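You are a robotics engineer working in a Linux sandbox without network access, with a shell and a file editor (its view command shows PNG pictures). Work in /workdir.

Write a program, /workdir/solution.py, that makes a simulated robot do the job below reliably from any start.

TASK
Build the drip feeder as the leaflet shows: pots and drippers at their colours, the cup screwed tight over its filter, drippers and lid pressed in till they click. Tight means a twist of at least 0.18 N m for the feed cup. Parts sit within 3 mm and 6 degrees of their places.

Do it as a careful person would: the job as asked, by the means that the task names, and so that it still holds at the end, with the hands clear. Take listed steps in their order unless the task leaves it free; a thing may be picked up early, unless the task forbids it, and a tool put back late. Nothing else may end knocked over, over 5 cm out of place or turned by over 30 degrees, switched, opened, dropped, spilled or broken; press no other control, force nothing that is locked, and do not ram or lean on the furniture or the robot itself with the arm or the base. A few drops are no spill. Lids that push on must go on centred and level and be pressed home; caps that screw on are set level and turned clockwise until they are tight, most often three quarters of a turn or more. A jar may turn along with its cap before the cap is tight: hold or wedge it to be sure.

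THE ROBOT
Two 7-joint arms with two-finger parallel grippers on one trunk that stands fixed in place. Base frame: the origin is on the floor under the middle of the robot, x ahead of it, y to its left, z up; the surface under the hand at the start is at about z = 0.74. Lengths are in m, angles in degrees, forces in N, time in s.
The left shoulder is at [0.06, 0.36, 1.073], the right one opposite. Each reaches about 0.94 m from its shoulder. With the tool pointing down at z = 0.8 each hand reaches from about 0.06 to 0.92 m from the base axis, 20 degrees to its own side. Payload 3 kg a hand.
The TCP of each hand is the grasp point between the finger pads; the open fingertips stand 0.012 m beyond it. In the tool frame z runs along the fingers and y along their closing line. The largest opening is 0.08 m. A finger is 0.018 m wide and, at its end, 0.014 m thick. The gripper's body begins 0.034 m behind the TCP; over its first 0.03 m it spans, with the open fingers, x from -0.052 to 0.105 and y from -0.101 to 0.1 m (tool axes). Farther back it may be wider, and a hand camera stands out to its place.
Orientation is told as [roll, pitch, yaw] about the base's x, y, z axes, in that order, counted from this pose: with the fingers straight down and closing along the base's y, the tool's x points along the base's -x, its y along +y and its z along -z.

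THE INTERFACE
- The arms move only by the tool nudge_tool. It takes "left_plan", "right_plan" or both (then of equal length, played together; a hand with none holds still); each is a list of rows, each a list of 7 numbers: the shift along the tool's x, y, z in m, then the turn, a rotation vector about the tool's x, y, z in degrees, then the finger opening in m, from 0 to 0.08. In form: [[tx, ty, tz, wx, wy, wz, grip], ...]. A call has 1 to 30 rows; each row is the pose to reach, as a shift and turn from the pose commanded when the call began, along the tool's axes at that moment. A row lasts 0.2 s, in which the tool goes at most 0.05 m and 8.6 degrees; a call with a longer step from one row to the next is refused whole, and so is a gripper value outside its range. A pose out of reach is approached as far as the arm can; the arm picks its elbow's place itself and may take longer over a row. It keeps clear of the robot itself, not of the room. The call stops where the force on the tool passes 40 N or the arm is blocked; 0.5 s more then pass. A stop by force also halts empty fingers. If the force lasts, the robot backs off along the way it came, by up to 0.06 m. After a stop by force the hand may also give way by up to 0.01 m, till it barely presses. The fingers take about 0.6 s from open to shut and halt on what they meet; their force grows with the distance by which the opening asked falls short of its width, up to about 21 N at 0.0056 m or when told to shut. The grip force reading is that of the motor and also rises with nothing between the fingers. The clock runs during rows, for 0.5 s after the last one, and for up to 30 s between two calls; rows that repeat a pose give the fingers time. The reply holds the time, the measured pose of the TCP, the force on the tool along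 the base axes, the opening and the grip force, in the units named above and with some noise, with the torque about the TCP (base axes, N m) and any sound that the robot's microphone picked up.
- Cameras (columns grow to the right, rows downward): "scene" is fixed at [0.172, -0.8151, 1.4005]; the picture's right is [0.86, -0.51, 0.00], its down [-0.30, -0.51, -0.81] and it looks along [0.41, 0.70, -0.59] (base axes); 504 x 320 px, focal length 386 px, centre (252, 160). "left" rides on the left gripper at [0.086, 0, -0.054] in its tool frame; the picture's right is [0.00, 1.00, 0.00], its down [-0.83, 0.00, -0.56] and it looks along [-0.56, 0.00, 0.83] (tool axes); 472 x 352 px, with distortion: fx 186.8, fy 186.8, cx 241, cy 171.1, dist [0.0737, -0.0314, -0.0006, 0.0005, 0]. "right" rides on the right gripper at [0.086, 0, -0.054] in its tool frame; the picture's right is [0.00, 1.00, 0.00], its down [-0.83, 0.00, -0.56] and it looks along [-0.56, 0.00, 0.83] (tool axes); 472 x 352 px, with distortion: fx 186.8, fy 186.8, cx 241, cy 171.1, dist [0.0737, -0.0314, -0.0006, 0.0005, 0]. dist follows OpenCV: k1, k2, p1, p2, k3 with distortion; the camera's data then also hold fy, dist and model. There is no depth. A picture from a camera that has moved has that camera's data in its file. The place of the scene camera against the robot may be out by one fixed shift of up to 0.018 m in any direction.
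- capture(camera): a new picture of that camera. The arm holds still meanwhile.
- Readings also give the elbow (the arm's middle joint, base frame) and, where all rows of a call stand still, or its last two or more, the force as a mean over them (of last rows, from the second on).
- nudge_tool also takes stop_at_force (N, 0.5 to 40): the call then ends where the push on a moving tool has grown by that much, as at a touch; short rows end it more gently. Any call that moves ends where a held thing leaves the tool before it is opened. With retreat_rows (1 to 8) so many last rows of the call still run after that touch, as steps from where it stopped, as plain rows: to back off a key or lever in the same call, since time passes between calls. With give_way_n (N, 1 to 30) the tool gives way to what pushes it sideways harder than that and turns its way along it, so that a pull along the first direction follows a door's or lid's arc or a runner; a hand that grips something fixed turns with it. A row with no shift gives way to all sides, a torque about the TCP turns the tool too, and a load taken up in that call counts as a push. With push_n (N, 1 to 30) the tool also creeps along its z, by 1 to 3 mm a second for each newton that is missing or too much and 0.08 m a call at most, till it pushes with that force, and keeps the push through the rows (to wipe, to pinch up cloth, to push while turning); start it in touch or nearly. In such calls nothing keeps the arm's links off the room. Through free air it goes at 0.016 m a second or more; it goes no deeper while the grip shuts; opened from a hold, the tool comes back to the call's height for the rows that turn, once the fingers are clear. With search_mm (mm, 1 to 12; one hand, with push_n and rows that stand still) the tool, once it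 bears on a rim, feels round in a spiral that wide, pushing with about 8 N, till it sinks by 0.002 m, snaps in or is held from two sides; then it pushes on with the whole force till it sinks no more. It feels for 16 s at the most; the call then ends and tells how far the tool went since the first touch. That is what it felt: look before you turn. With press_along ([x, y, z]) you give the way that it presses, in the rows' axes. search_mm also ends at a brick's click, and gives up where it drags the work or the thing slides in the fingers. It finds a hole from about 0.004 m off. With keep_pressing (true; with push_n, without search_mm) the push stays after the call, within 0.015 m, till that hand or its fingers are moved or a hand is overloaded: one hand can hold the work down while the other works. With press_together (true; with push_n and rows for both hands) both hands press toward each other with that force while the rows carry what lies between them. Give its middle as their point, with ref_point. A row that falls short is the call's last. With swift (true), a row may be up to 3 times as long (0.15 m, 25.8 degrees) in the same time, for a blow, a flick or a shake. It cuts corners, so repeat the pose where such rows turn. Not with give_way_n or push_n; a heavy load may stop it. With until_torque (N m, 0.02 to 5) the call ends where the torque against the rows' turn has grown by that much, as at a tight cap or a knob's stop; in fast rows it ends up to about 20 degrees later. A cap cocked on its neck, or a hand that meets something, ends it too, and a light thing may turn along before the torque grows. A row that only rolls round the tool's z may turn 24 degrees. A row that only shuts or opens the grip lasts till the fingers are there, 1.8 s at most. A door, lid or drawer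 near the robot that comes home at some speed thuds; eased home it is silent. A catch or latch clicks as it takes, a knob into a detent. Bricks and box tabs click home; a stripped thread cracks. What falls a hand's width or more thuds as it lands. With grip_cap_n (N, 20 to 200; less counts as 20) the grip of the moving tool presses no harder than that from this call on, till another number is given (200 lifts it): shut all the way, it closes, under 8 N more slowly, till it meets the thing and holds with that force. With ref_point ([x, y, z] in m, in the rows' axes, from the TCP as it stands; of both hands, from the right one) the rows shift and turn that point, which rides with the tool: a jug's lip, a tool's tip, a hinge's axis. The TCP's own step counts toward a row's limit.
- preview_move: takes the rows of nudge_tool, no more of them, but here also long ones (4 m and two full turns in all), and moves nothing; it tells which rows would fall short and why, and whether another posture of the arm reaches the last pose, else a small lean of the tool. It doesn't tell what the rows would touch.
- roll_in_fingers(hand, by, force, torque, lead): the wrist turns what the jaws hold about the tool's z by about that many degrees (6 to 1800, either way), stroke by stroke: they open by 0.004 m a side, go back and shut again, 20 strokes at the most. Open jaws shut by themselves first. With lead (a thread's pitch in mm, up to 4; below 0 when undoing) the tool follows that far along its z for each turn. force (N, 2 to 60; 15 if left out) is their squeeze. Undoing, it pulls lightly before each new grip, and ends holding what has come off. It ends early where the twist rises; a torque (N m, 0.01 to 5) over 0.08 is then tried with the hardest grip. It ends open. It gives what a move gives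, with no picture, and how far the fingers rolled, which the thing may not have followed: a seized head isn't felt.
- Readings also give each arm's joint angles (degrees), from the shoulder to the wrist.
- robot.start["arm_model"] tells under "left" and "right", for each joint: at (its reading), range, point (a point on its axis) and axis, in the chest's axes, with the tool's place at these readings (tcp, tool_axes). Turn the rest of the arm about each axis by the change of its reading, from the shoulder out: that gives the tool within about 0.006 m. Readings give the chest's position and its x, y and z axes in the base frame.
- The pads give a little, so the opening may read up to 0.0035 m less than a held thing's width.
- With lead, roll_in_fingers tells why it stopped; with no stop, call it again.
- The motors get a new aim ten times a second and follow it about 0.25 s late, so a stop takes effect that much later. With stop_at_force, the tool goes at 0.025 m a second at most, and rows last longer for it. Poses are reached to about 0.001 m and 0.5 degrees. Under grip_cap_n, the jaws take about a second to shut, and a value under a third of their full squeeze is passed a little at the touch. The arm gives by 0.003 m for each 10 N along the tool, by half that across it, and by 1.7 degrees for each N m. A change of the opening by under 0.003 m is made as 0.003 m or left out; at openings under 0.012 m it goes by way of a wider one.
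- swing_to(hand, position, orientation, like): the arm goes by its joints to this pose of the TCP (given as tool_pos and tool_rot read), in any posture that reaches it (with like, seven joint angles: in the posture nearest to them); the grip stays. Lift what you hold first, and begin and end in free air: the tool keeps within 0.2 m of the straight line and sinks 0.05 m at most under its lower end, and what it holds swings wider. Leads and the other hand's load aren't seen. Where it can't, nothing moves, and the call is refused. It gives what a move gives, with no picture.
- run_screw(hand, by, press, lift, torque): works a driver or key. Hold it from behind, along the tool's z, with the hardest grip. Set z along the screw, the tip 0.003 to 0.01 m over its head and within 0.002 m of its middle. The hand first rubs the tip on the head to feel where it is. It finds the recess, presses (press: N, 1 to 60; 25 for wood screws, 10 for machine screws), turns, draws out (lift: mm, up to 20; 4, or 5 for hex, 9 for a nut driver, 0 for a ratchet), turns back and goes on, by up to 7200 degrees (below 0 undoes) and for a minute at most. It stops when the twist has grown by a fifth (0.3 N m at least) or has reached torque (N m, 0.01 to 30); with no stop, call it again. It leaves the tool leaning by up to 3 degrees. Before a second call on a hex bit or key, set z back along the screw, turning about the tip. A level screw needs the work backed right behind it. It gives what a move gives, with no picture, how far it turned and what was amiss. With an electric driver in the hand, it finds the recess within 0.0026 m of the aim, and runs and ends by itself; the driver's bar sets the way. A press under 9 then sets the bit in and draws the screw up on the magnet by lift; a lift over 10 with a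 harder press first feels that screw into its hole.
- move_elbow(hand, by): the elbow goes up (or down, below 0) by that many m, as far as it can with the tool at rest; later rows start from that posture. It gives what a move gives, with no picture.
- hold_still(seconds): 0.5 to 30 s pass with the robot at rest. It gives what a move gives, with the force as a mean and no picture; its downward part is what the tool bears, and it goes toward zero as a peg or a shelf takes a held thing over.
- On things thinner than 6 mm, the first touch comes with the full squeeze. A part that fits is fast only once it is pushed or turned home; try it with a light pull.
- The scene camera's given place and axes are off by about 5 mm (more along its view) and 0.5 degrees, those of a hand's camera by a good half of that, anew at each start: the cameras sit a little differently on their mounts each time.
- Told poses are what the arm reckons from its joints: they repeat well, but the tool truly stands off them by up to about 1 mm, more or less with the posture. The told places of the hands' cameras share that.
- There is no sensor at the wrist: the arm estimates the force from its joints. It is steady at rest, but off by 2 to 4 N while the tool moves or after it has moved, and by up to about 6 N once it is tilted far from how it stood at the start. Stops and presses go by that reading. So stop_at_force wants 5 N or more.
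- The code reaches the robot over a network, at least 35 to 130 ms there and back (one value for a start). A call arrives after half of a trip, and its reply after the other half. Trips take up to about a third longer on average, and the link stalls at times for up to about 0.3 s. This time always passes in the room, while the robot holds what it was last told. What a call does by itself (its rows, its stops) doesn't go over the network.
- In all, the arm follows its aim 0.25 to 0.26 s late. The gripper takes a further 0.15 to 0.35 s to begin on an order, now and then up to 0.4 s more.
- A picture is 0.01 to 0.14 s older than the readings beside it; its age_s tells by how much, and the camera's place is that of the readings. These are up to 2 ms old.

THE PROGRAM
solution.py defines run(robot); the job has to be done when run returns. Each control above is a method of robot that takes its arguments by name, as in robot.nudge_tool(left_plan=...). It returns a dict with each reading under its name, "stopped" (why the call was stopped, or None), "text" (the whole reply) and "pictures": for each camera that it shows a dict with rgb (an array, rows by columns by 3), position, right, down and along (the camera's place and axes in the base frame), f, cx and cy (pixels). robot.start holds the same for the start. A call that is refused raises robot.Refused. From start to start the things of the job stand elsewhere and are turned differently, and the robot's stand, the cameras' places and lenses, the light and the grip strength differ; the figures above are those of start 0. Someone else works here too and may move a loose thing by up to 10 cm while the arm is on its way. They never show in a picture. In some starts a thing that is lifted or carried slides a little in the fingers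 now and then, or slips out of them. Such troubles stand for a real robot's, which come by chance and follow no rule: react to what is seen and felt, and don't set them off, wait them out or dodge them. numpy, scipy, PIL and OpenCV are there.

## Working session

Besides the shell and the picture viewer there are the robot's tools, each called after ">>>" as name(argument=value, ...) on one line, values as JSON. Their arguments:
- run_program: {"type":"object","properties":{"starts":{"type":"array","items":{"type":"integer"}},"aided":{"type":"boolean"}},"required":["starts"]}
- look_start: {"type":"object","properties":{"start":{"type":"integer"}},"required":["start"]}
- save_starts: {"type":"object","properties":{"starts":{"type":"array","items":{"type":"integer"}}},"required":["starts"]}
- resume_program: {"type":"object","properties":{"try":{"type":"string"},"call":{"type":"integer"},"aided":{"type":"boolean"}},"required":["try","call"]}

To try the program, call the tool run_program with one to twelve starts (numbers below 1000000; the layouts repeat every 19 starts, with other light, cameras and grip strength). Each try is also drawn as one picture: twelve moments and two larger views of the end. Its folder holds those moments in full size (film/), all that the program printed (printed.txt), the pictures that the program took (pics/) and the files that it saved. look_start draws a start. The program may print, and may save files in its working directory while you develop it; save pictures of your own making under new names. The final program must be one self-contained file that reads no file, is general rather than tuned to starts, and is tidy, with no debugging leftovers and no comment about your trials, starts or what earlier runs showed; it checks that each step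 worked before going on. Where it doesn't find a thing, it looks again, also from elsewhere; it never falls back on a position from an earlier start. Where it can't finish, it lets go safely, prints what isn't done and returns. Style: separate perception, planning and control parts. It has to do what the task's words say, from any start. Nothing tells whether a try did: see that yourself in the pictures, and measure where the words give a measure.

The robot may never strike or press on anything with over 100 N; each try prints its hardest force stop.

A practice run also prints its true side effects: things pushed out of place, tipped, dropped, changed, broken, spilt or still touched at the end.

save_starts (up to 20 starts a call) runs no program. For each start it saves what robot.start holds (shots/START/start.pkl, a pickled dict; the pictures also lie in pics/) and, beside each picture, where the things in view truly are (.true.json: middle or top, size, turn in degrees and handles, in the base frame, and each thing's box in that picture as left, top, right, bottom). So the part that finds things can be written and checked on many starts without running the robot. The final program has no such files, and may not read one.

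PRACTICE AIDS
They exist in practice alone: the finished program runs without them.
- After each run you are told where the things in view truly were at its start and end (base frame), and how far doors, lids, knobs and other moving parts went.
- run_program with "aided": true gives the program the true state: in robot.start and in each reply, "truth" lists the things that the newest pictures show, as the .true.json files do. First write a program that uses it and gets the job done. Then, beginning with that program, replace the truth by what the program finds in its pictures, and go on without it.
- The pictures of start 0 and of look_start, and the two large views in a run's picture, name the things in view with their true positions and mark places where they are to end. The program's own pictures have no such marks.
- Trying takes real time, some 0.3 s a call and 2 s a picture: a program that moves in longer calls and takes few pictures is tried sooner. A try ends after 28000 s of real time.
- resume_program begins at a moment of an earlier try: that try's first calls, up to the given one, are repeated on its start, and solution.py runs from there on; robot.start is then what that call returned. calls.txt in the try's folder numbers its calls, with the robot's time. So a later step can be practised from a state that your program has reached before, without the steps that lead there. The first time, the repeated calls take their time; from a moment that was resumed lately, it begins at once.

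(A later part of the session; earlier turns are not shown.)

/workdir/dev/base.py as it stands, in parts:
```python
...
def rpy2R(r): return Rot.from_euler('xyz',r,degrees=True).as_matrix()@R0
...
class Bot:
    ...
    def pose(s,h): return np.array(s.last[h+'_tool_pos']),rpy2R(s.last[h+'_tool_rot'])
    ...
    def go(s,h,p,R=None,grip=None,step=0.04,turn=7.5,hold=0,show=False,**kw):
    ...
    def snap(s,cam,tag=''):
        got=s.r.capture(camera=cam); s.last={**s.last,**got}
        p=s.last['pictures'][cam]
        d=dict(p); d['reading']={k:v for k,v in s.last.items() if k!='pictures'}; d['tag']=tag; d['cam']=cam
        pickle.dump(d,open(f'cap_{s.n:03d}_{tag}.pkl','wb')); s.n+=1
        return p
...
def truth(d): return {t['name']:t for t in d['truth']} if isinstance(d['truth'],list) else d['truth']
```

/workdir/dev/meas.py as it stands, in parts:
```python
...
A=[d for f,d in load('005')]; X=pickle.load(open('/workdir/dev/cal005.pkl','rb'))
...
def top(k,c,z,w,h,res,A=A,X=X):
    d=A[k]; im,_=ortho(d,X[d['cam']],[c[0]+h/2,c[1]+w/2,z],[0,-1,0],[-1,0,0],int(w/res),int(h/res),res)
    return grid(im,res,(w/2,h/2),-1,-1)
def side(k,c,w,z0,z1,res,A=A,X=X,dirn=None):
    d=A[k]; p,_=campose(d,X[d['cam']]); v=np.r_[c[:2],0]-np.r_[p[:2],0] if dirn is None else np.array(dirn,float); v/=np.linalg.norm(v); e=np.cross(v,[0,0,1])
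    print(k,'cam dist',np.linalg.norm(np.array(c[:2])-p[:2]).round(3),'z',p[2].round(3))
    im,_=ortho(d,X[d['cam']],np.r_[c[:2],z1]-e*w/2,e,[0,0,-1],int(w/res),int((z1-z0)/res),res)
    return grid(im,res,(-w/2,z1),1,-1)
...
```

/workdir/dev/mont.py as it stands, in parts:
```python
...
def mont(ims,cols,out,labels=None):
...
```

View /workdir/view/m.png

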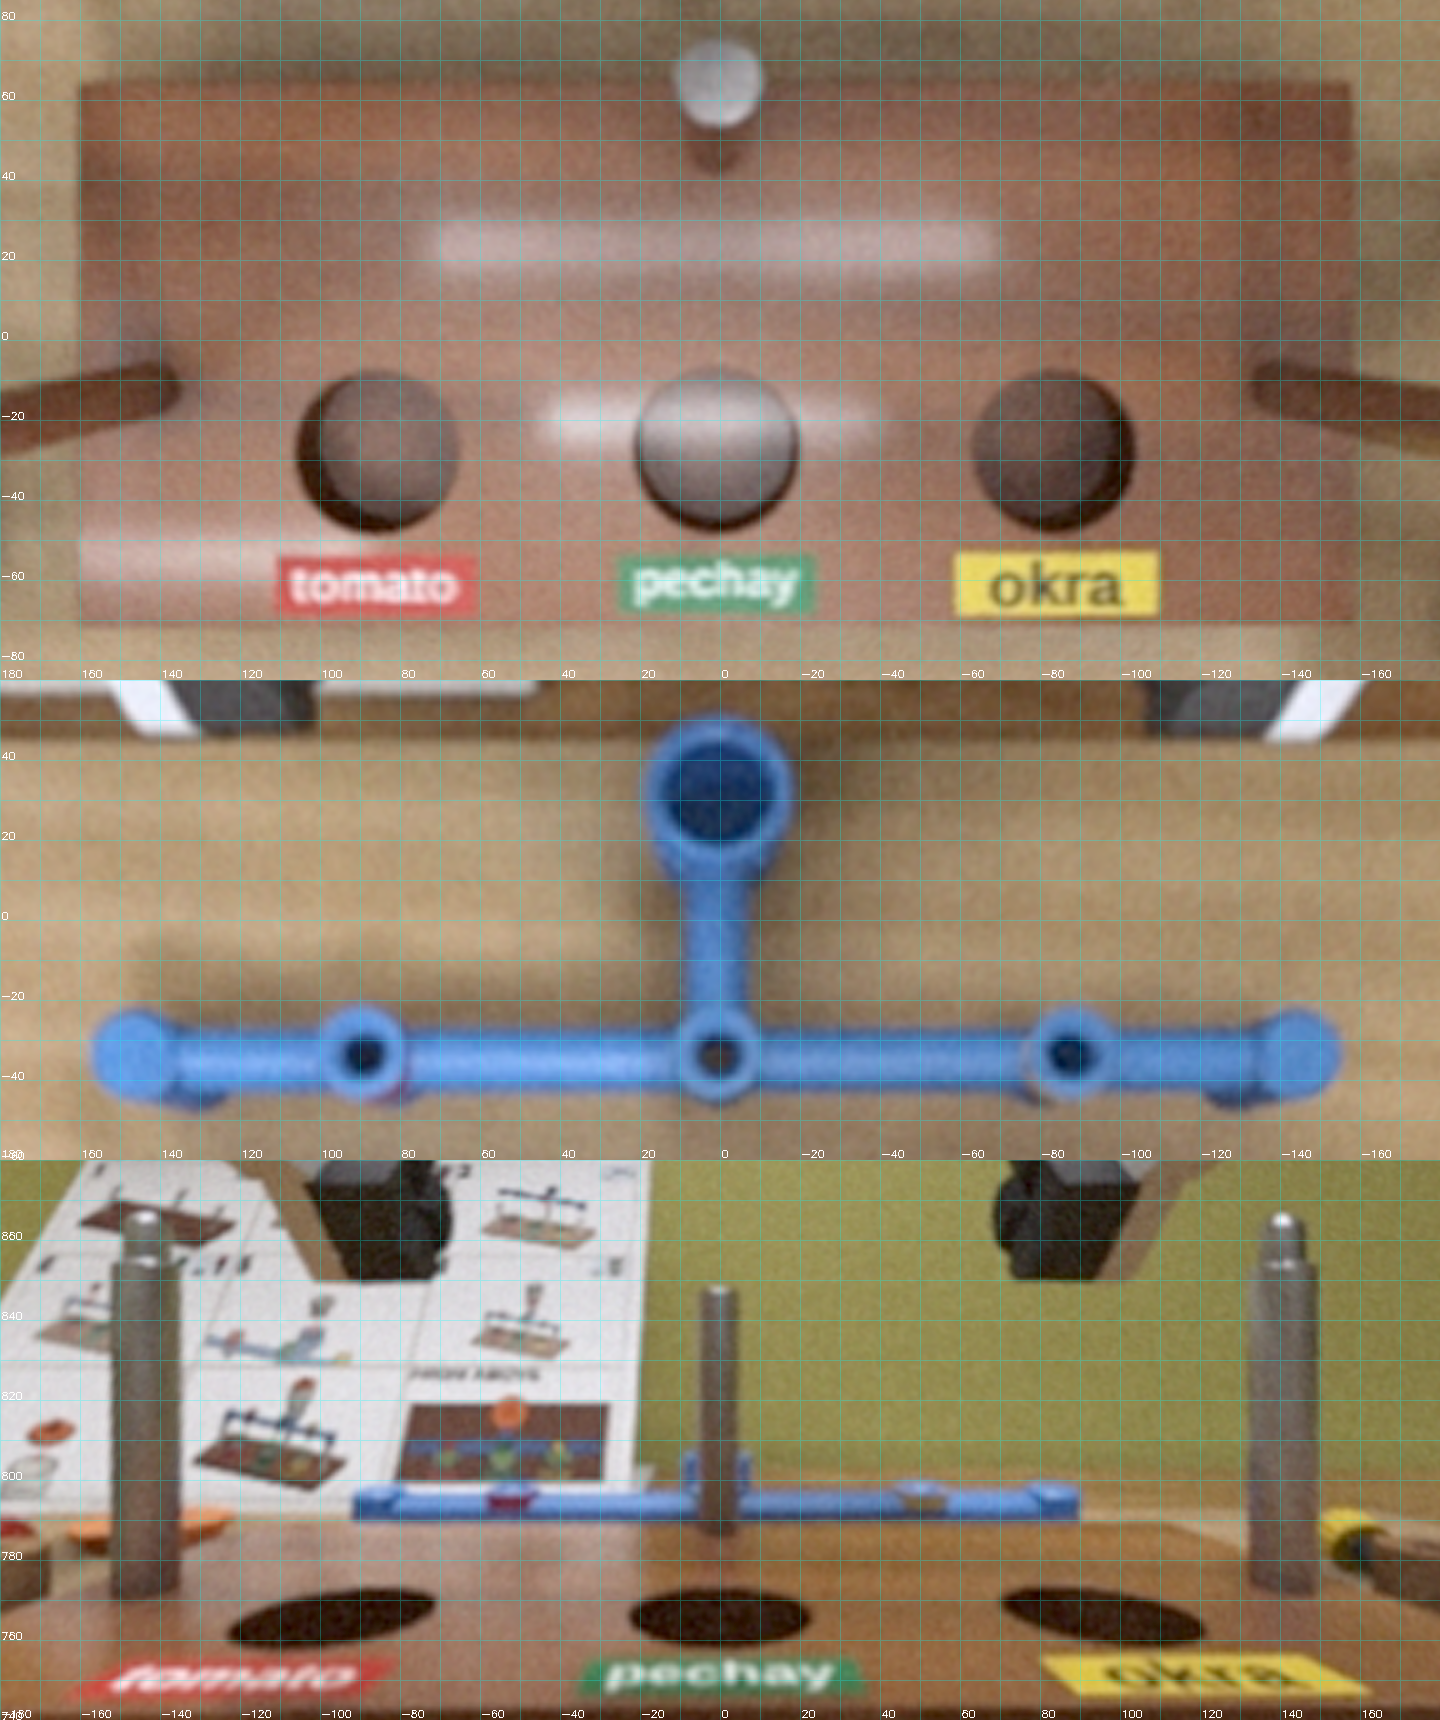

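```bash
cd /workdir/dev; cat > m2.py <<'E'
from meas import *
r=0.00018
ims=[side(28,(0.528,0.244),0.08,0.735,0.845,r),side(15,(0.617,-0.451),0.08,0.735,0.845,r),side(26,(0.624,0.242),0.08,0.735,0.845,r),
 side(26,(0.741,0.149),0.08,0.735,0.845,r),top(13,(0.617,-0.451),0.839,0.08,0.11,r),top(19,(0.471,-0.414),0.748,0.08,0.11,r),top(21,(0.741,0.149),0.76,0.08,0.11,r),top(22,(0.624,0.242),0.779,0.08,0.11,r)]
mont(ims,4,'/workdir/view/m.png')
E
python3 m2.py
```

```text
28 cam dist 0.144 z 0.823
15 cam dist 0.143 z 0.821
26 cam dist 0.154 z 0.812
26 cam dist 0.275 z 0.812
```

View /workdir/view/m.png

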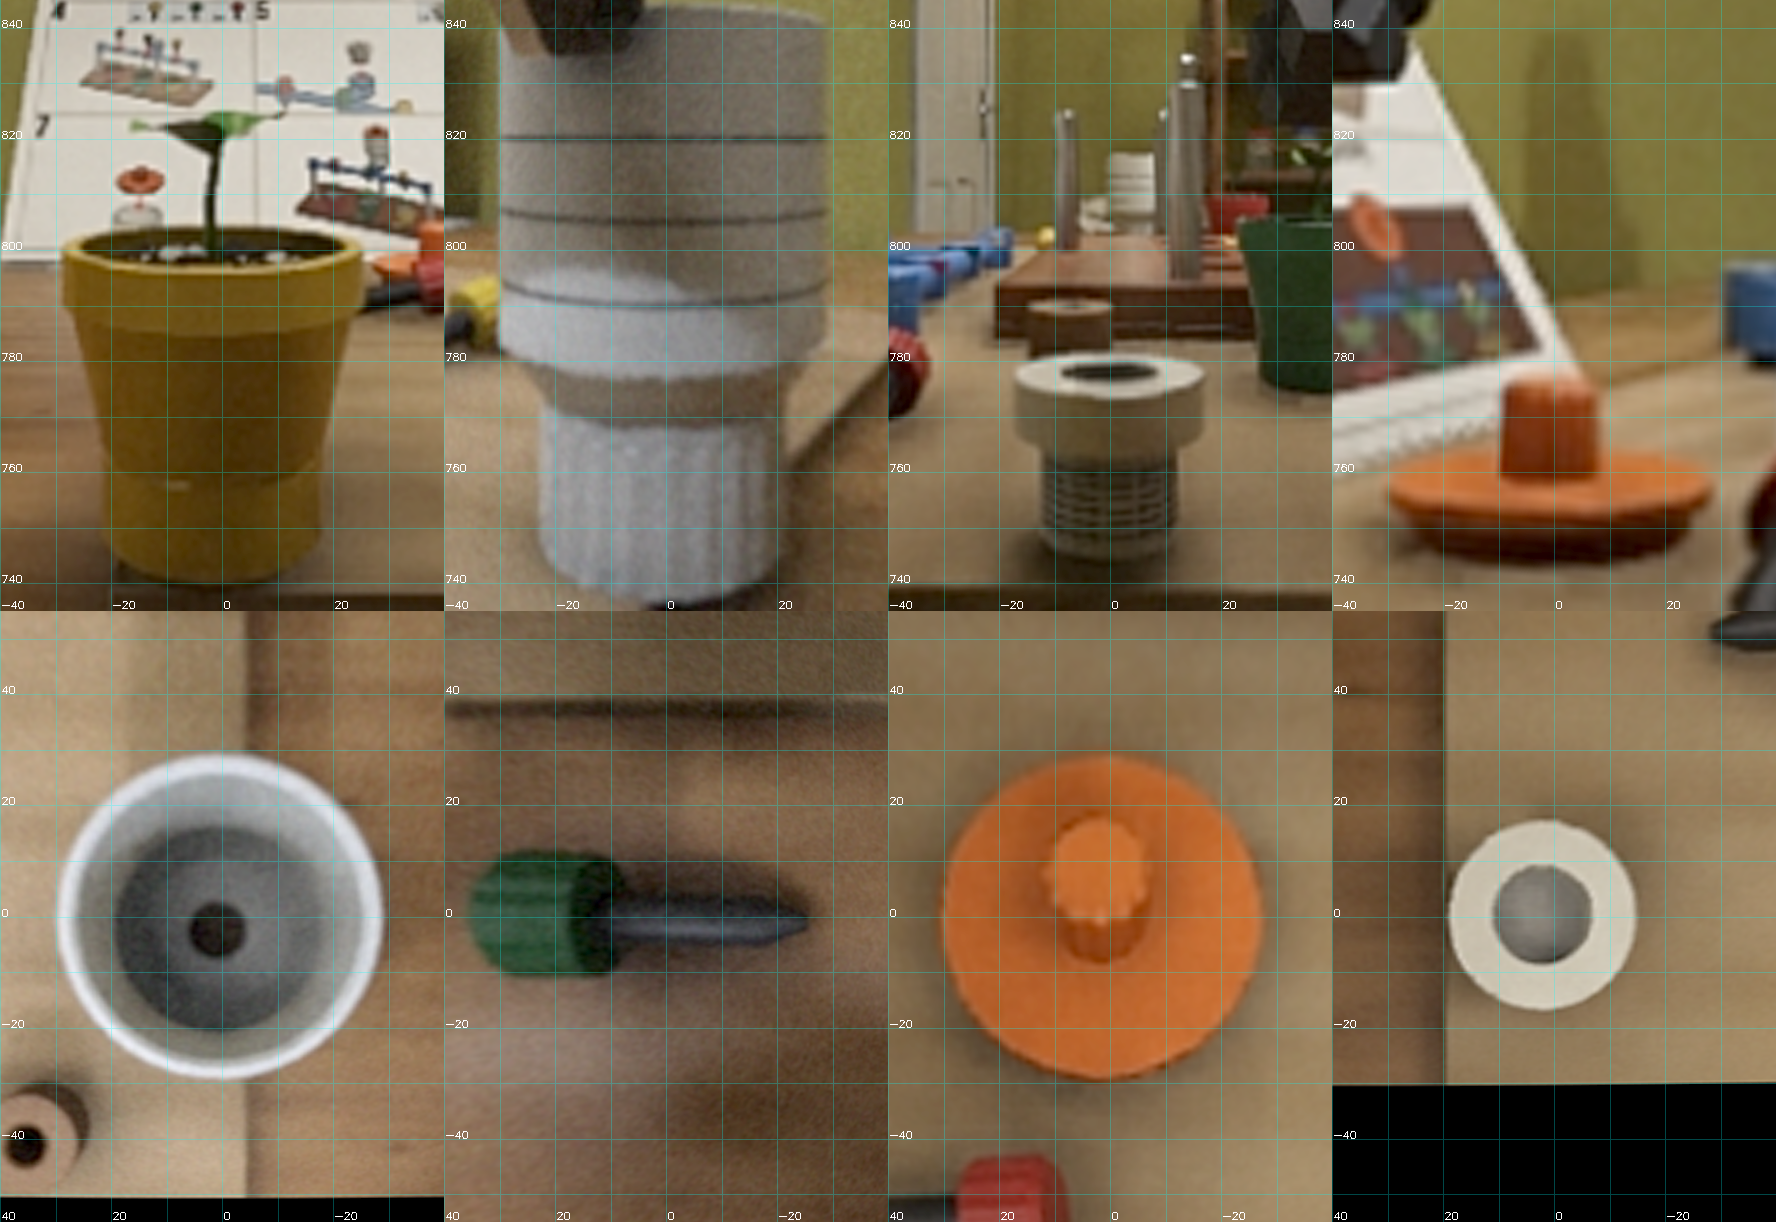

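```bash
cd /workdir
cat > dev/kin.py <<'E'
class Kin:
    def __init__(s,start,h):
        m=start['arm_model'][h]; A=np.array(start['chest axes']).T; o=np.array(start['chest position'])
        s.at=np.radians(m['at']); s.lo,s.hi=np.radians(m['range']).T
        s.pt=np.array(m['point'])@A.T+o; ax=np.array(m['axis'])@A.T; s.ax=ax/np.linalg.norm(ax,axis=1,keepdims=True)
        s.tcp=A@m['tcp']+o; s.R=Rot.from_matrix(A@np.array(m['tool_axes']).T).as_matrix()
        s.Kx=np.array([np.cross(np.eye(3),a) for a in s.ax]); s.K2=s.Kx@s.Kx
    def fk(s,q):
        q=np.atleast_2d(q); N=len(q); R=np.tile(np.eye(3),(N,1,1)); t=np.zeros((N,3)); P=[];Ax=[]
        for j in range(7):
            P.append(R@s.pt[j]+t); Ax.append(R@s.ax[j]); a=(q[:,j]-s.at[j])[:,None,None]
            R=R@(np.eye(3)+np.sin(a)*s.Kx[j]+(1-np.cos(a))*s.K2[j]); t=P[-1]-R@s.pt[j]
        return R@s.tcp+t,R@s.R,np.stack(P,1),np.stack(Ax,1)
    def ik(s,p,R,q,rest=None,gain=0.0,it=40,W=np.ones(7)):
        q=np.array(np.broadcast_to(q,(len(p),7)))
        for k in range(it):
            a,B,P,Ax=s.fk(q)
            e=np.c_[p-a,0.3*Rot.from_matrix(R@B.transpose(0,2,1)).as_rotvec()]
            J=np.concatenate([np.cross(Ax,a[:,None]-P),0.3*Ax],2).transpose(0,2,1)
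            z=np.zeros_like(q) if rest is None else gain*W*(rest-q)
            dq=z+(J.transpose(0,2,1)@np.linalg.solve(J@J.transpose(0,2,1)+1e-4*np.eye(6),(e[...,None]-J@z[...,None])))[...,0]
            dq*=np.minimum(1,0.3/np.abs(dq).max(1,keepdims=True).clip(1e-9)); q=np.clip(q+dq,s.lo,s.hi)
        return q,np.linalg.norm(e,axis=1)
E
cat > dev/e4.py <<'E'
def run(robot):
    b=Bot(robot); log=[]
    b.go('left',[0.40,0.5,1.1])
    def mv(p,r,h='right'):
        b.go(h,p,rpy2R(r)); l=b.last
        print(p,r,'->',l[h+'_tool_pos'],l[h+'_tool_rot'],l[h+'_joint angles'],l['clock']); log.append((h,p,r,l))
    def sw(p,r,like,h='right'):
        try:
            b.last=l=robot.swing_to(hand=h,position=p,orientation=r,like=like)
            print('swing',p,r,'->',l[h+'_tool_pos'],l[h+'_tool_rot'],l[h+'_joint angles'],l['clock'],l['stopped']); log.append((h,p,r,l))
        except robot.Refused as e: print('refused',e)
    mv([0.6,-0.1,1.0],[0,0,0]); mv([0.6,-0.1,0.95],[0,0,90]); mv([0.6,-0.1,0.95],[0,0,0]); mv([0.6,-0.1,0.95],[0,0,-90]);mv([0.6,-0.1,0.95],[0,0,0])
    mv([0.45,-0.1,0.95],[0,0,0]); mv([0.45,-0.1,0.95],[0,-45,0]); mv([0.45,-0.1,0.95],[0,0,0]); mv([0.45,-0.1,0.95],[0,45,0]); mv([0.45,-0.1,0.95],[0,0,0])
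    mv([0.45,-0.1,0.95],[0,0,90]); mv([0.45,-0.1,0.95],[0,45,90]); mv([0.45,-0.1,0.95],[0,-45,90]); mv([0.45,-0.1,0.95],[0,0,0])
    mv([0.45,-0.1,0.95],[0,0,-70]); mv([0.45,-0.1,0.95],[0,45,-70]); mv([0.45,-0.1,0.95],[0,-45,-70]); mv([0.45,-0.1,0.95],[0,0,0])
    mv([0.45,-0.5,1.0],[0,0,0]); mv([0.35,-0.3,1.0],[0,0,0]); mv([0.6,0.0,1.0],[0,0,0]); mv([0.7,-0.3,1.0],[0,0,0]); mv([0.7,-0.3,1.0],[0,-40,0]); mv([0.7,-0.3,1.0],[0,0,0])
    for x in (0.78,0.80,0.81,0.82,0.83): mv([x,-0.13,0.96],[0,0,0])
    mv([0.6,-0.3,1.05],[0,0,0])
    sw([0.5,-0.1,1.05],[0,0,90],[30,0,0,130,0,50,-60]); sw([0.5,-0.1,1.05],[0,0,-60],[30,0,0,130,0,50,90]); sw([0.7,-0.3,1.05],[0,-30,0],[0,10,0,110,0,30,0]); sw([0.7,-0.3,1.05],[0,0,0],[20,10,-20,110,0,30,0])
    print(b.last['text'])
    pickle.dump((robot.start,log),open('log.pkl','wb'))
E
cat dev/base.py dev/e4.py > solution.py
```

```text
(no output)
```

>>> run_program(starts=[1])

```text
start 1: the program ran to its end; ended at 84 s after 35 calls; force stops 0; side effects: none; picture: runs/007_start1/film.png
truly, at the start (base frame, m): red seedling pot middle [0.531, -0.328, 0.787], turned -34.0 degrees; green seedling pot middle [0.56, 0.12, 0.787], turned -90.0 degrees; yellow seedling pot middle [0.528, 0.244, 0.787], turned 144.0 degrees; blue feed rail middle [0.753, -0.1, 0.766], turned -90.0 degrees; feed filter middle [0.624, 0.242, 0.764], turned -36.0 degrees; red dripper middle [0.686, 0.181, 0.757], turned 3.0 degrees; green dripper middle [0.471, -0.414, 0.748], turned 176.0 degrees; yellow dripper middle [0.677, -0.339, 0.757], turned 80.0 degrees; feed cup middle [0.617, -0.451, 0.794], turned -61.0 degrees; orange cup lid middle [0.741, 0.149, 0.763], turned -91.0 degrees; feeder stand middle [0.607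, -0.1, 0.807], turned -90.0 degrees; feeder board middle [0.66, -0.1, 0.756], turned -90.0 degrees; muslin middle [0.597, -0.693, 0.757], its own corners [[0.703, -0.629, 0.741], [0.662, -0.735, 0.741], [0.624, -0.835, 0.761], [0.45, -0.622, 0.741]], 38% lying open
truly, at the end (base frame, m): red seedling pot middle [0.531, -0.328, 0.787], turned -34.0 degrees; green seedling pot middle [0.56, 0.12, 0.787], turned -90.0 degrees; yellow seedling pot middle [0.528, 0.244, 0.787], turned 144.0 degrees; blue feed rail middle [0.753, -0.1, 0.766], turned -90.0 degrees; feed filter middle [0.624, 0.242, 0.764], turned -36.0 degrees; red dripper middle [0.686, 0.181, 0.757], turned 3.0 degrees; yellow dripper middle [0.677, -0.339, 0.757], turned 80.0 degrees; feed cup middle [0.617, -0.451, 0.794], turned -61.0 degrees; orange cup lid middle [0.741, 0.149, 0.763], turned -91.0 degrees; feeder stand middle [0.607, -0.1, 0.807], turned -90.0 degrees; feeder board middle [0.66, -0.1, 0.756], turned -90.0 degrees
, -0.3001, 0.9993] [0.5, -0.2, 0.2] [-36.0, 28.0, 47.5, 101.5, -22.9, 60.6, 19.4] 59.9
[0.7, -0.3, 1.0] [0, -40, 0] -> [0.7006, -0.2997, 1.0002] [-0.1, -40.0, 0.0] [-26.1, 15.2, 25.8, 124.1, -65.3, 4.9, 60.2] 61.9
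[0.7, -0.3, 1.0] [0, 0, 0] -> [0.7003, -0.2993, 1.0006] [0.1, -0.1, 0.1] [-36.0, 28.0, 47.8, 101.2, -23.3, 61.1, 19.9] 63.8
go right [ 0.78 -0.13  0.96] err [-0.0007 -0.0013 -0.0023] None
[0.78, -0.13, 0.96] [0, 0, 0] -> [0.7793, -0.1313, 0.9577] [-0.4, 0.1, -0.1] [-6.6, 52.0, 39.8, 66.5, -32.3, 72.2, 31.7] 65.4
[0.8, -0.13, 0.96] [0, 0, 0] -> [0.8003, -0.1297, 0.9608] [0.2, 0.3, -0.1] [-2.7, 57.1, 38.4, 55.4, -32.1, 76.7, 29.1] 66.2
[0.81, -0.13, 0.96] [0, 0, 0] -> [0.8099, -0.1288, 0.9596] [0.1, -0.4, 0.0] [-1.2, 59.1, 37.7, 51.4, -32.5, 77.4, 28.2] 67.1
[0.82, -0.13, 0.96] [0, 0, 0] -> [0.8198, -0.1308, 0.9601] [-0.2, -0.1, 0.0] [2.2, 63.3, 36.4, 42.1, -32.7, 81.4, 26.0] 68.0
go right [ 0.83 -0.13  0.96] err [-0.0012 -0.0016  0.0006] None
[0.83, -0.13, 0.96] [0, 0, 0] -> [0.8288, -0.1316, 0.9606] [0.1, -0.3, 0.0] [18.3, 69.4, -7.2, 24.1, 6.8, 86.4, 15.4] 70.3
go right [ 0.6  -0.3   1.05] err [0.002  0.0009 0.0009] None
[0.6, -0.3, 1.05] [0, 0, 0] -> [0.602, -0.2991, 1.0509] [0.2, 0.3, 0.2] [15.4, 0.9, -9.1, 120.5, 0.5, 58.9, 5.9] 72.9
swing [0.5, -0.1, 1.05] [0, 0, 90] -> [0.4997, -0.1004, 1.0502] [0.1, -0.1, 90.0] [27.5, -4.9, 3.0, 127.5, 0.4, 57.4, -59.8] 75.3 None
swing [0.5, -0.1, 1.05] [0, 0, -60] -> [0.5002, -0.1005, 1.0501] [-0.1, 0.0, -59.9] [20.7, -4.9, 9.7, 127.5, 1.0, 57.4, 89.7] 79.6 None
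swing [0.7, -0.3, 1.05] [0, -30, 0] -> [0.7003, -0.2997, 1.0504] [0.1, -29.8, -0.2] [-0.7, 7.1, 5.8, 123.9, -9.4, 19.5, 13.1] 82.3 None
swing [0.7, -0.3, 1.05] [0, 0, 0] -> [0.6997, -0.2998, 1.0503] [-0.2, -0.1, -0.1] [5.5, 17.2, 0.0, 98.6, -0.2, 64.0, 5.6] 84.2 None
clock: 84.2
left_tool_pos: [0.3997, 0.4997, 1.0994]
left_tool_rot: [0.0, 0.0, 0.1]
left_force: [-0.2, 0.4, 0.3]
left_ft_torque: [0.03, 0.1, -0.07]
left_grip_width: 0.0801
left_finger_force: 0.0
left_joint angles: [3.4, -36.5, -22.6, 146.4, -14.2, 68.6, -9.7]
left_elbow: [-0.0641, 0.3988, 1.3717]
right_tool_pos: [0.6997, -0.2998, 1.0503]
right_tool_rot: [-0.2, -0.1, -0.1]
right_force: [1.4, -2.0, 0.6]
right_ft_torque: [0.21, 0.18, -0.01]
right_grip_width: 0.0801
right_finger_force: 0.0
right_joint angles: [5.5, 17.2, 0.0, 98.6, -0.2, 64.0, 5.6]
right_elbow: [0.2319, -0.344, 1.3499]
chest position: [0.0, 0.0, 1.073]
chest axes: [[1.0, 0.0001, 0.0], [-0.0001, 1.0, 0.0], [0.0, 0.0, 1.0]]
```

```bash
cd /workdir; head -30 runs/007_start1/printed.txt | cut -c1-170
```

```text
[0.6, -0.1, 1.0] [0, 0, 0] -> [0.5997, -0.0993, 1.0003] [-0.1, 0.0, 0.0] [10.0, 13.5, 16.7, 112.4, -4.8, 54.9, 29.1] 5.2
[0.6, -0.1, 0.95] [0, 0, 90] -> [0.6005, -0.1007, 0.9499] [-0.2, 0.0, 90.3] [1.0, 18.5, 26.0, 115.0, -10.8, 48.6, -57.4] 8.6
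[0.6, -0.1, 0.95] [0, 0, 0] -> [0.5998, -0.1001, 0.9502] [0.1, 0.1, -0.6] [12.7, 17.2, 13.6, 115.0, -5.1, 48.4, 29.8] 11.8
[0.6, -0.1, 0.95] [0, 0, -90] -> [0.6, -0.0993, 0.9501] [-0.1, 0.0, -89.8] [23.7, 16.9, 2.1, 114.9, -0.7, 48.3, 116.1] 14.9
[0.6, -0.1, 0.95] [0, 0, 0] -> [0.5999, -0.1003, 0.9499] [-0.1, -0.1, 0.5] [13.4, 17.1, 12.9, 115.2, -5.2, 48.2, 28.7] 17.9
[0.45, -0.1, 0.95] [0, 0, 0] -> [0.4495, -0.0991, 0.9504] [0.2, 0.0, -0.5] [16.6, -3.1, 17.3, 142.0, 1.6, 40.9, 33.1] 19.4
[0.45, -0.1, 0.95] [0, -45, 0] -> [0.4502, -0.0996, 0.9496] [-0.1, -44.6, 0.3] [-44.7, -36.9, 80.7, 159.7, -35.5, -10.8, 82.5] 22.2
[0.45, -0.1, 0.95] [0, 0, 0] -> [0.4497, -0.1, 0.9504] [0.0, -0.1, 0.0] [-1.5, -3.6, 35.3, 141.9, 3.0, 40.9, 31.6] 24.0
[0.45, -0.1, 0.95] [0, 45, 0] -> [0.4505, -0.1003, 0.9498] [0.3, 44.8, 0.2] [-3.1, 22.7, 31.4, 111.3, 9.5, 88.8, 26.8] 26.1
[0.45, -0.1, 0.95] [0, 0, 0] -> [0.4499, -0.0995, 0.9502] [-0.1, 0.1, 0.0] [0.0, -3.5, 33.9, 141.8, 2.9, 41.2, 31.6] 27.9
[0.45, -0.1, 0.95] [0, 0, 90] -> [0.4504, -0.1, 0.9499] [0.0, 0.2, 90.2] [4.3, -3.2, 29.5, 141.8, 2.2, 41.1, -58.1] 30.9
[0.45, -0.1, 0.95] [0, 45, 90] -> [0.4494, -0.1007, 0.95] [-0.4, 44.8, 89.1] [13.0, 17.7, 34.5, 118.5, -36.9, 87.2, -24.2] 32.8
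[0.45, -0.1, 0.95] [0, -45, 90] -> [0.4503, -0.0994, 0.9499] [0.2, -45.0, 90.2] [5.1, -4.2, 19.9, 147.6, 75.2, 43.1, -126.5] 35.9
[0.45, -0.1, 0.95] [0, 0, 0] -> [0.4506, -0.1012, 0.9499] [-0.3, 0.0, -0.2] [-9.4, -3.9, 43.2, 141.8, 3.7, 41.3, 31.0] 39.4
[0.45, -0.1, 0.95] [0, 0, -70] -> [0.4493, -0.0989, 0.9503] [-0.2, 0.3, -70.0] [-11.4, -4.1, 45.4, 141.8, 4.9, 41.3, 100.2] 42.0
[0.45, -0.1, 0.95] [0, 45, -70] -> [0.4502, -0.1002, 0.9502] [0.7, 44.8, -69.2] [-12.1, 0.8, 33.1, 141.1, 58.3, 55.2, 48.2] 43.9
[0.45, -0.1, 0.95] [0, -45, -70] -> [0.45, -0.1005, 0.9494] [-0.4, -44.8, -70.0] [-59.4, -32.2, 103.7, 130.9, -11.2, 60.2, 118.6] 47.3
[0.45, -0.1, 0.95] [0, 0, 0] -> [0.4505, -0.0994, 0.9506] [0.0, -0.1, 0.3] [-23.6, -5.3, 57.6, 141.7, 6.8, 41.2, 28.5] 50.2
go right [ 0.45 -0.5   1.  ] err [-0.0021 -0.0008 -0.0001] None
[0.45, -0.5, 1.0] [0, 0, 0] -> [0.4479, -0.5008, 0.9999] [0.1, 0.1, -0.1] [-38.9, -18.7, 19.1, 149.0, 8.0, 49.2, -26.0] 53.1
[0.35, -0.3, 1.0] [0, 0, 0] -> [0.35, -0.2997, 0.9991] [-0.3, 0.0, -0.2] [-16.2, -47.7, 30.7, 166.8, 25.7, 59.3, -8.0] 54.9
[0.6, 0.0, 1.0] [0, 0, 0] -> [0.6003, 0.001, 1.0006] [-0.2, 0.2, -0.1] [-9.3, 31.0, 50.8, 99.0, -26.5, 63.2, 50.1] 57.7
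[0.7, -0.3, 1.0] [0, 0, 0] -> [0.7004, -0.3001, 0.9993] [0.5, -0.2, 0.2] [-36.0, 28.0, 47.5, 101.5, -22.9, 60.6, 19.4] 59.9
[0.7, -0.3, 1.0] [0, -40, 0] -> [0.7006, -0.2997, 1.0002] [-0.1, -40.0, 0.0] [-26.1, 15.2, 25.8, 124.1, -65.3, 4.9, 60.2] 61.9
[0.7, -0.3, 1.0] [0, 0, 0] -> [0.7003, -0.2993, 1.0006] [0.1, -0.1, 0.1] [-36.0, 28.0, 47.8, 101.2, -23.3, 61.1, 19.9] 63.8
go right [ 0.78 -0.13  0.96] err [-0.0007 -0.0013 -0.0023] None
[0.78, -0.13, 0.96] [0, 0, 0] -> [0.7793, -0.1313, 0.9577] [-0.4, 0.1, -0.1] [-6.6, 52.0, 39.8, 66.5, -32.3, 72.2, 31.7] 65.4
[0.8, -0.13, 0.96] [0, 0, 0] -> [0.8003, -0.1297, 0.9608] [0.2, 0.3, -0.1] [-2.7, 57.1, 38.4, 55.4, -32.1, 76.7, 29.1] 66.2
[0.81, -0.13, 0.96] [0, 0, 0] -> [0.8099, -0.1288, 0.9596] [0.1, -0.4, 0.0] [-1.2, 59.1, 37.7, 51.4, -32.5, 77.4, 28.2] 67.1
[0.82, -0.13, 0.96] [0, 0, 0] -> [0.8198, -0.1308, 0.9601] [-0.2, -0.1, 0.0] [2.2, 63.3, 36.4, 42.1, -32.7, 81.4, 26.0] 68.0
```

```bash
cd /workdir
cat > dev/exp.py <<'E'
STD=('clock','left_','right_','chest','left j','right j')
class X(Bot):
    def __init__(s,robot,model=None):
        super().__init__(robot)
        st=robot.start if 'arm_model' in robot.start else model
        s.k={h:Kin(st,h) for h in('left','right')}
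    def say(s,h,tag):
        l=s.last; ex=[t for t in l['text'].split('\n') if not t.startswith(STD)]
        print(tag,l['clock'],l[h+'_tool_pos'],l[h+'_tool_rot'],'F',l[h+'_force'],'T',l[h+'_ft_torque'],'w',l[h+'_grip_width'],l[h+'_finger_force'],l['stopped'],ex)
    def tr(s,*names):
        s.snap('scene','t'); got=s.r.nudge_tool(right_plan=[[0,0,0,0,0,0,s.grip['right']]]); s.last=got
        T=truth(got)
        for n in names: print('   T',n,{k:T[n][k] for k in('centre','yaw','tilt')} if n in T else None)
        return T
    def sw(s,h,p,yaw,pitch=0,roll=0):
        k=s.k[h]; sg=-1 if h=='left' else 1
        az=np.degrees(np.arctan2(p[1]-k.pt[0][1],p[0]-k.pt[0][0]))
        q0=np.radians([sg*az,0,0,120,0,60,sg*(az-yaw)]); q,e=k.ik(np.array([p]),rpy2R([roll,pitch,yaw])[None],q0)
        s.last=s.r.swing_to(hand=h,position=list(map(float,p)),orientation=[roll,pitch,yaw],like=[float(x) for x in np.degrees(q[0])])
    def rel(s,h,d,grip=None,n=1,hold=0,**kw):
        if grip is not None: s.grip[h]=grip
        d=s.pose(h)[1].T@np.array(d,float)
        rows=[[*map(float,d*(k+1)/n),0,0,0,s.grip[h]] for k in range(n)]; rows+=[rows[-1]]*hold
        s.last=s.r.nudge_tool(**{h+'_plan':rows},**kw); return s.last
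    def fine(s,h,p,R=None):
        if R is None: R=s.pose(h)[1]
        s.go(h,p,R,step=0.025); e0=s.pose(h)[0]-p
        s.go(h,p,R); print('   fine',np.round(e0*1e3,1),np.round((s.pose(h)[0]-p)*1e3,1),s.last[h+'_tool_rot'])
    def pick(s,h,p,yaw,op,tag):
        s.sw(h,[p[0],p[1],0.99],yaw); R=rpy2R([0,0,yaw])
        s.go(h,[p[0],p[1],p[2]+0.04],R,grip=op); s.fine(h,np.array(p),R); s.say(h,tag+' at')
        s.rel(h,[0,0,0],grip=0); s.say(h,tag+' shut'); s.snap(h,tag+'held')
        s.go(h,[p[0],p[1],0.99],R); s.say(h,tag+' up')
    def put(s,h,p,yaw,tag,above=0.025,over=0.004,f=7):
        s.sw(h,[p[0],p[1],max(0.99,p[2]+0.06)],yaw); R=rpy2R([0,0,yaw])
        s.fine(h,np.array(p)+[0,0,above],R); s.snap(h,tag+'over')
        s.rel(h,[0,0,-above-over],n=6,stop_at_force=f); s.say(h,tag+' down')
    def drop(s,h,op,tag):
        s.rel(h,[0,0,0],grip=op); s.say(h,tag+' open'); s.rel(h,[0,0,0.04],n=2); s.snap(h,tag+'put'); p=s.pose(h)[0]; s.go(h,[p[0],p[1],max(1.0,p[2])])
    def park(s,h): s.sw(h,[0.4,0.5 if h=='left' else -0.5,1.1],0)
E
cat > dev/e5.py <<'E'
def run(robot):
    b=X(robot); T=truth(robot.start); C=lambda n:np.array(T[n]['centre']); bx,by=0.66,-0.1
    b.park('left')
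    b.pick('right',C('red seedling pot')+[0,0,0.0095],90,0.075,'red')
    b.put('right',[bx-0.078,by+0.085,0.773-0.014+0.0475],90,'red'); b.drop('right',0.07,'red'); b.park('right'); b.tr('red seedling pot','feeder stand')
    b.pick('left',C('green seedling pot')+[0,0,0.0095],-90,0.075,'green')
    b.put('left',[bx-0.078,by+0.002,0.773-0.014+0.0475],-60,'green'); b.drop('left',0.07,'green'); b.park('left'); b.tr('green seedling pot')
    b.pick('left',C('yellow seedling pot')+[0,0,0.0095],0,0.075,'yellow')
    b.put('left',[bx-0.078+0.001,by-0.085,0.773-0.014+0.0475],-90,'yellow'); b.drop('left',0.07,'yellow'); b.park('left'); b.tr('yellow seedling pot')
    r=C('blue feed rail')
    b.pick('right',[r[0]-0.033,r[1]-0.05,0.7635],90,0.04,'rail'); b.tr('blue feed rail')
    b.put('right',[bx-0.062,by-0.05,0.854+0.0145],90,'rail'); b.drop('right',0.04,'rail'); b.park('right'); b.tr('blue feed rail','feeder stand')
    pickle.dump(robot.start['arm_model'],open('am.pkl','wb'))
E
cat dev/base.py dev/kin.py dev/exp.py dev/e5.py > solution.py
```

```text
(no output)
```

>>> run_program(starts=[8], aided=true)

```text
start 8: the program ran to its end; ended at 94 s after 79 calls; force stops 0; side effects: none; picture: runs/008_start8/film.png
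truly, at the start (base frame, m): red seedling pot middle [0.598, -0.32, 0.787], turned 38.0 degrees; green seedling pot middle [0.525, 0.119, 0.787], turned 18.0 degrees; yellow seedling pot middle [0.488, 0.235, 0.778], turned -22.0 degrees; blue feed rail middle [0.753, -0.1, 0.766], turned -90.0 degrees; feed filter middle [0.64, 0.2, 0.764], turned -90.0 degrees; red dripper middle [0.64, 0.12, 0.773], turned -90.0 degrees; green dripper middle [0.573, -0.381, 0.757], turned 44.0 degrees; yellow dripper middle [0.682, -0.304, 0.757], turned 51.0 degrees; feed cup middle [0.672, -0.417, 0.794], turned 79.0 degrees; orange cup lid middle [0.708, 0.153, 0.763], turned 109.0 degrees; feeder stand middle [0.606, -0.1, 0.807], turned -90.0 degrees; muslin middle [0.596, -0.694, 0.757], its own corners [[0.703, -0.63, 0.741], [0.662, -0.735, 0.741], [0.623, -0.835, 0.761], [0.449, -0.622, 0.741]], 38% lying open; feeder board middle [0.66, -0.1, 0.756], turned -90.0 degrees
truly, at the end (base frame, m): red seedling pot middle [0.599, -0.321, 0.787], turned 30.0 degrees; green seedling pot middle [0.582, -0.1, 0.795], turned 48.0 degrees; yellow seedling pot middle [0.583, -0.185, 0.795], turned -112.0 degrees; blue feed rail middle [0.631, -0.1, 0.87], turned -90.0 degrees; feed filter middle [0.64, 0.2, 0.764], turned -90.0 degrees; red dripper middle [0.64, 0.12, 0.773], turned -90.0 degrees; green dripper middle [0.573, -0.381, 0.757], turned 44.0 degrees; yellow dripper middle [0.682, -0.304, 0.757], turned 51.0 degrees; feed cup middle [0.672, -0.417, 0.794], turned 79.0 degrees; orange cup lid middle [0.708, 0.153, 0.763], turned 109.0 degrees; muslin middle [0.596, -0.694, 0.757], its own corners [[0.703, -0.63, 0.741], [0.662, -0.735, 0.741], [0.623, -0.835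, 0.761], [0.449, -0.622, 0.741]], 38% lying open
0.0, -60.1] F [-1.8, 0.3, 0.4] T [0.12, -0.19, 0.03] w 0.0699 0.1 None []
   T green seedling pot {'centre': [0.582, -0.1, 0.795], 'yaw': 48.0, 'tilt': 0}
   fine [ 0.6 -0.1 -0.8] [-0.9  0.3  0.4] [-0.1, -0.1, 0.4]
yellow at 53.4 [0.4871, 0.2353, 0.7879] [-0.1, -0.1, 0.4] F [-0.2, -1.0, -0.2] T [0.09, -0.08, 0.0] w 0.075 0.1 None []
yellow shut 55.1 [0.4871, 0.2354, 0.788] [0.0, 0.0, 0.4] F [-0.2, -0.8, -0.5] T [0.08, -0.11, 0.02] w 0.0531 24.7 None []
yellow up 57.0 [0.4875, 0.2354, 0.9896] [0.0, 0.1, -0.3] F [0.3, -2.2, -2.0] T [0.3, -0.03, -0.04] w 0.0531 24.6 None []
   fine [0.8 0.7 0.1] [-0.2  0.1 -0.7] [-0.1, 0.0, -90.3]
yellow down 64.2 [0.5829, -0.1853, 0.8195] [0.0, -0.2, -90.3] F [-0.7, -1.2, -0.4] T [0.26, -0.04, 0.07] w 0.0531 25.1 stopped in row 4 (left hand): the force on the tool changed by as much as was asked; the commanded pose now lies on the row's line, as far along as the tool got ["stopped in row 4 (left hand): the force on the tool changed by as much as was asked; the commanded pose now lies on the row's line, as far along as the tool got"]
yellow open 65.2 [0.5829, -0.1853, 0.8195] [0.0, -0.2, -90.3] F [-0.7, -1.4, -0.1] T [0.28, -0.02, 0.06] w 0.0701 0.0 None []
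   T yellow seedling pot {'centre': [0.583, -0.185, 0.795], 'yaw': -112.0, 'tilt': 0}
   fine [ 0.5 -0.2  0.4] [-0.3  0.3 -1.1] [0.0, 0.5, 90.0]
rail at 77.7 [0.7197, -0.1497, 0.7624] [0.0, 0.5, 90.0] F [0.5, 0.5, 0.9] T [-0.12, 0.05, 0.1] w 0.0399 0.1 None []
rail shut 78.9 [0.7198, -0.1495, 0.7637] [0.0, 0.5, 90.0] F [0.8, 1.0, 0.3] T [-0.16, 0.03, 0.04] w 0.0151 24.8 None []
rail up 80.8 [0.7194, -0.1509, 0.9894] [0.2, 0.2, 89.6] F [1.2, 0.7, -1.2] T [-0.22, 0.11, 0.06] w 0.0151 25.2 None []
   T blue feed rail {'centre': [0.754, -0.102, 0.992], 'yaw': -90.0, 'tilt': 0}
   fine [ 0.5 -0.4 -0.6] [-0.2  0.3  0. ] [0.2, 0.2, 89.9]
rail down 87.6 [0.5975, -0.15, 0.8675] [0.1, 0.2, 89.9] F [0.6, 0.0, 1.5] T [-0.16, 0.1, 0.08] w 0.0151 25.4 stopped in row 6 (right hand): the force on the tool changed by as much as was asked; the commanded pose now lies on the row's line, as far along as the tool got ["stopped in row 6 (right hand): the force on the tool changed by as much as was asked; the commanded pose now lies on the row's line, as far along as the tool got"]
rail open 88.8 [0.5976, -0.15, 0.8675] [0.1, 0.2, 89.9] F [1.0, 0.1, 1.3] T [-0.11, 0.09, 0.08] w 0.0401 0.1 None []
   T blue feed rail {'centre': [0.631, -0.1, 0.87], 'yaw': -90.0, 'tilt': 1}
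   T feeder stand None
```

```bash
cd /workdir; cut -c1-260 runs/008*/printed.txt
```

```text
   fine [ 0.2 -0.1  0.1] [ 0.1 -0.1  0.1] [0.0, -0.2, 89.9]
red at 8.2 [0.5981, -0.3201, 0.7966] [0.0, -0.2, 89.9] F [0.5, 1.1, 1.2] T [-0.19, 0.05, 0.13] w 0.075 0.0 None []
red shut 9.9 [0.5981, -0.32, 0.7967] [0.0, -0.2, 90.3] F [0.8, 1.4, 1.3] T [-0.2, 0.08, 0.1] w 0.0527 25.3 None []
go right [ 0.598 -0.32   0.99 ] err [-0.0002  0.0003 -0.0641] stopped in row 4 (right hand): the held thing left the tool; the commanded pose is now the measured one
red up 11.4 [0.5978, -0.3197, 0.9259] [0.0, 0.3, 89.9] F [0.7, 0.5, 0.8] T [-0.21, 0.17, 0.0] w 0.0 19.4 stopped in row 4 (right hand): the held thing left the tool; the commanded pose is now the measured one ['stopped in row 4 (right hand): the held thing lef
   fine [-0.1 -0.6 -0.3] [-0.4 -0.5 -0.2] [0.0, -0.2, 90.1]
red down 17.6 [0.5823, -0.0156, 0.8182] [-0.1, -0.4, 90.1] F [0.3, -2.1, 2.3] T [0.03, 0.15, 0.12] w 0.0 19.7 stopped in row 5 (right hand): the force on the tool changed by as much as was asked; the commanded pose now lies on the row's line, as far along as t
red open 19.1 [0.5819, -0.0156, 0.8185] [-0.1, -0.1, 89.9] F [0.4, -0.4, 3.0] T [0.02, 0.18, 0.07] w 0.0699 0.1 None []
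   T red seedling pot {'centre': [0.599, -0.321, 0.787], 'yaw': 30.0, 'tilt': 0}
   T feeder stand None
   fine [-0.4  0.3 -1.4] [-0.1  0.2  0.4] [0.2, 0.0, -89.7]
green at 30.3 [0.5249, 0.1192, 0.7969] [0.2, 0.0, -89.7] F [-0.9, -1.1, -0.2] T [0.19, 0.05, 0.05] w 0.075 0.0 None []
green shut 32.0 [0.5247, 0.1191, 0.7968] [0.2, 0.0, -89.7] F [-1.0, -1.3, -0.1] T [0.22, 0.02, 0.06] w 0.0529 25.0 None []
green up 33.6 [0.5252, 0.1187, 0.9892] [-0.4, 0.0, -90.3] F [0.4, -1.5, -2.3] T [0.27, 0.03, 0.03] w 0.0529 25.4 None []
   fine [0.7 0.2 0.3] [-0.4  0.1 -0.5] [0.0, -0.1, -60.1]
green down 40.3 [0.5818, -0.0983, 0.8053] [-0.1, -0.1, -60.1] F [-2.2, -1.1, 5.0] T [0.15, -0.14, 0.04] w 0.0529 25.0 None []
green open 41.9 [0.5818, -0.0982, 0.8052] [-0.1, 0.0, -60.1] F [-1.8, 0.3, 0.4] T [0.12, -0.19, 0.03] w 0.0699 0.1 None []
   T green seedling pot {'centre': [0.582, -0.1, 0.795], 'yaw': 48.0, 'tilt': 0}
   fine [ 0.6 -0.1 -0.8] [-0.9  0.3  0.4] [-0.1, -0.1, 0.4]
yellow at 53.4 [0.4871, 0.2353, 0.7879] [-0.1, -0.1, 0.4] F [-0.2, -1.0, -0.2] T [0.09, -0.08, 0.0] w 0.075 0.1 None []
yellow shut 55.1 [0.4871, 0.2354, 0.788] [0.0, 0.0, 0.4] F [-0.2, -0.8, -0.5] T [0.08, -0.11, 0.02] w 0.0531 24.7 None []
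yellow up 57.0 [0.4875, 0.2354, 0.9896] [0.0, 0.1, -0.3] F [0.3, -2.2, -2.0] T [0.3, -0.03, -0.04] w 0.0531 24.6 None []
   fine [0.8 0.7 0.1] [-0.2  0.1 -0.7] [-0.1, 0.0, -90.3]
yellow down 64.2 [0.5829, -0.1853, 0.8195] [0.0, -0.2, -90.3] F [-0.7, -1.2, -0.4] T [0.26, -0.04, 0.07] w 0.0531 25.1 stopped in row 4 (left hand): the force on the tool changed by as much as was asked; the commanded pose now lies on the row's line, as far al
yellow open 65.2 [0.5829, -0.1853, 0.8195] [0.0, -0.2, -90.3] F [-0.7, -1.4, -0.1] T [0.28, -0.02, 0.06] w 0.0701 0.0 None []
   T yellow seedling pot {'centre': [0.583, -0.185, 0.795], 'yaw': -112.0, 'tilt': 0}
   fine [ 0.5 -0.2  0.4] [-0.3  0.3 -1.1] [0.0, 0.5, 90.0]
rail at 77.7 [0.7197, -0.1497, 0.7624] [0.0, 0.5, 90.0] F [0.5, 0.5, 0.9] T [-0.12, 0.05, 0.1] w 0.0399 0.1 None []
rail shut 78.9 [0.7198, -0.1495, 0.7637] [0.0, 0.5, 90.0] F [0.8, 1.0, 0.3] T [-0.16, 0.03, 0.04] w 0.0151 24.8 None []
rail up 80.8 [0.7194, -0.1509, 0.9894] [0.2, 0.2, 89.6] F [1.2, 0.7, -1.2] T [-0.22, 0.11, 0.06] w 0.0151 25.2 None []
   T blue feed rail {'centre': [0.754, -0.102, 0.992], 'yaw': -90.0, 'tilt': 0}
   fine [ 0.5 -0.4 -0.6] [-0.2  0.3  0. ] [0.2, 0.2, 89.9]
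rail down 87.6 [0.5975, -0.15, 0.8675] [0.1, 0.2, 89.9] F [0.6, 0.0, 1.5] T [-0.16, 0.1, 0.08] w 0.0151 25.4 stopped in row 6 (right hand): the force on the tool changed by as much as was asked; the commanded pose now lies on the row's line, as far along as th
rail open 88.8 [0.5976, -0.15, 0.8675] [0.1, 0.2, 89.9] F [1.0, 0.1, 1.3] T [-0.11, 0.09, 0.08] w 0.0401 0.1 None []
   T blue feed rail {'centre': [0.631, -0.1, 0.87], 'yaw': -90.0, 'tilt': 1}
   T feeder stand None
```

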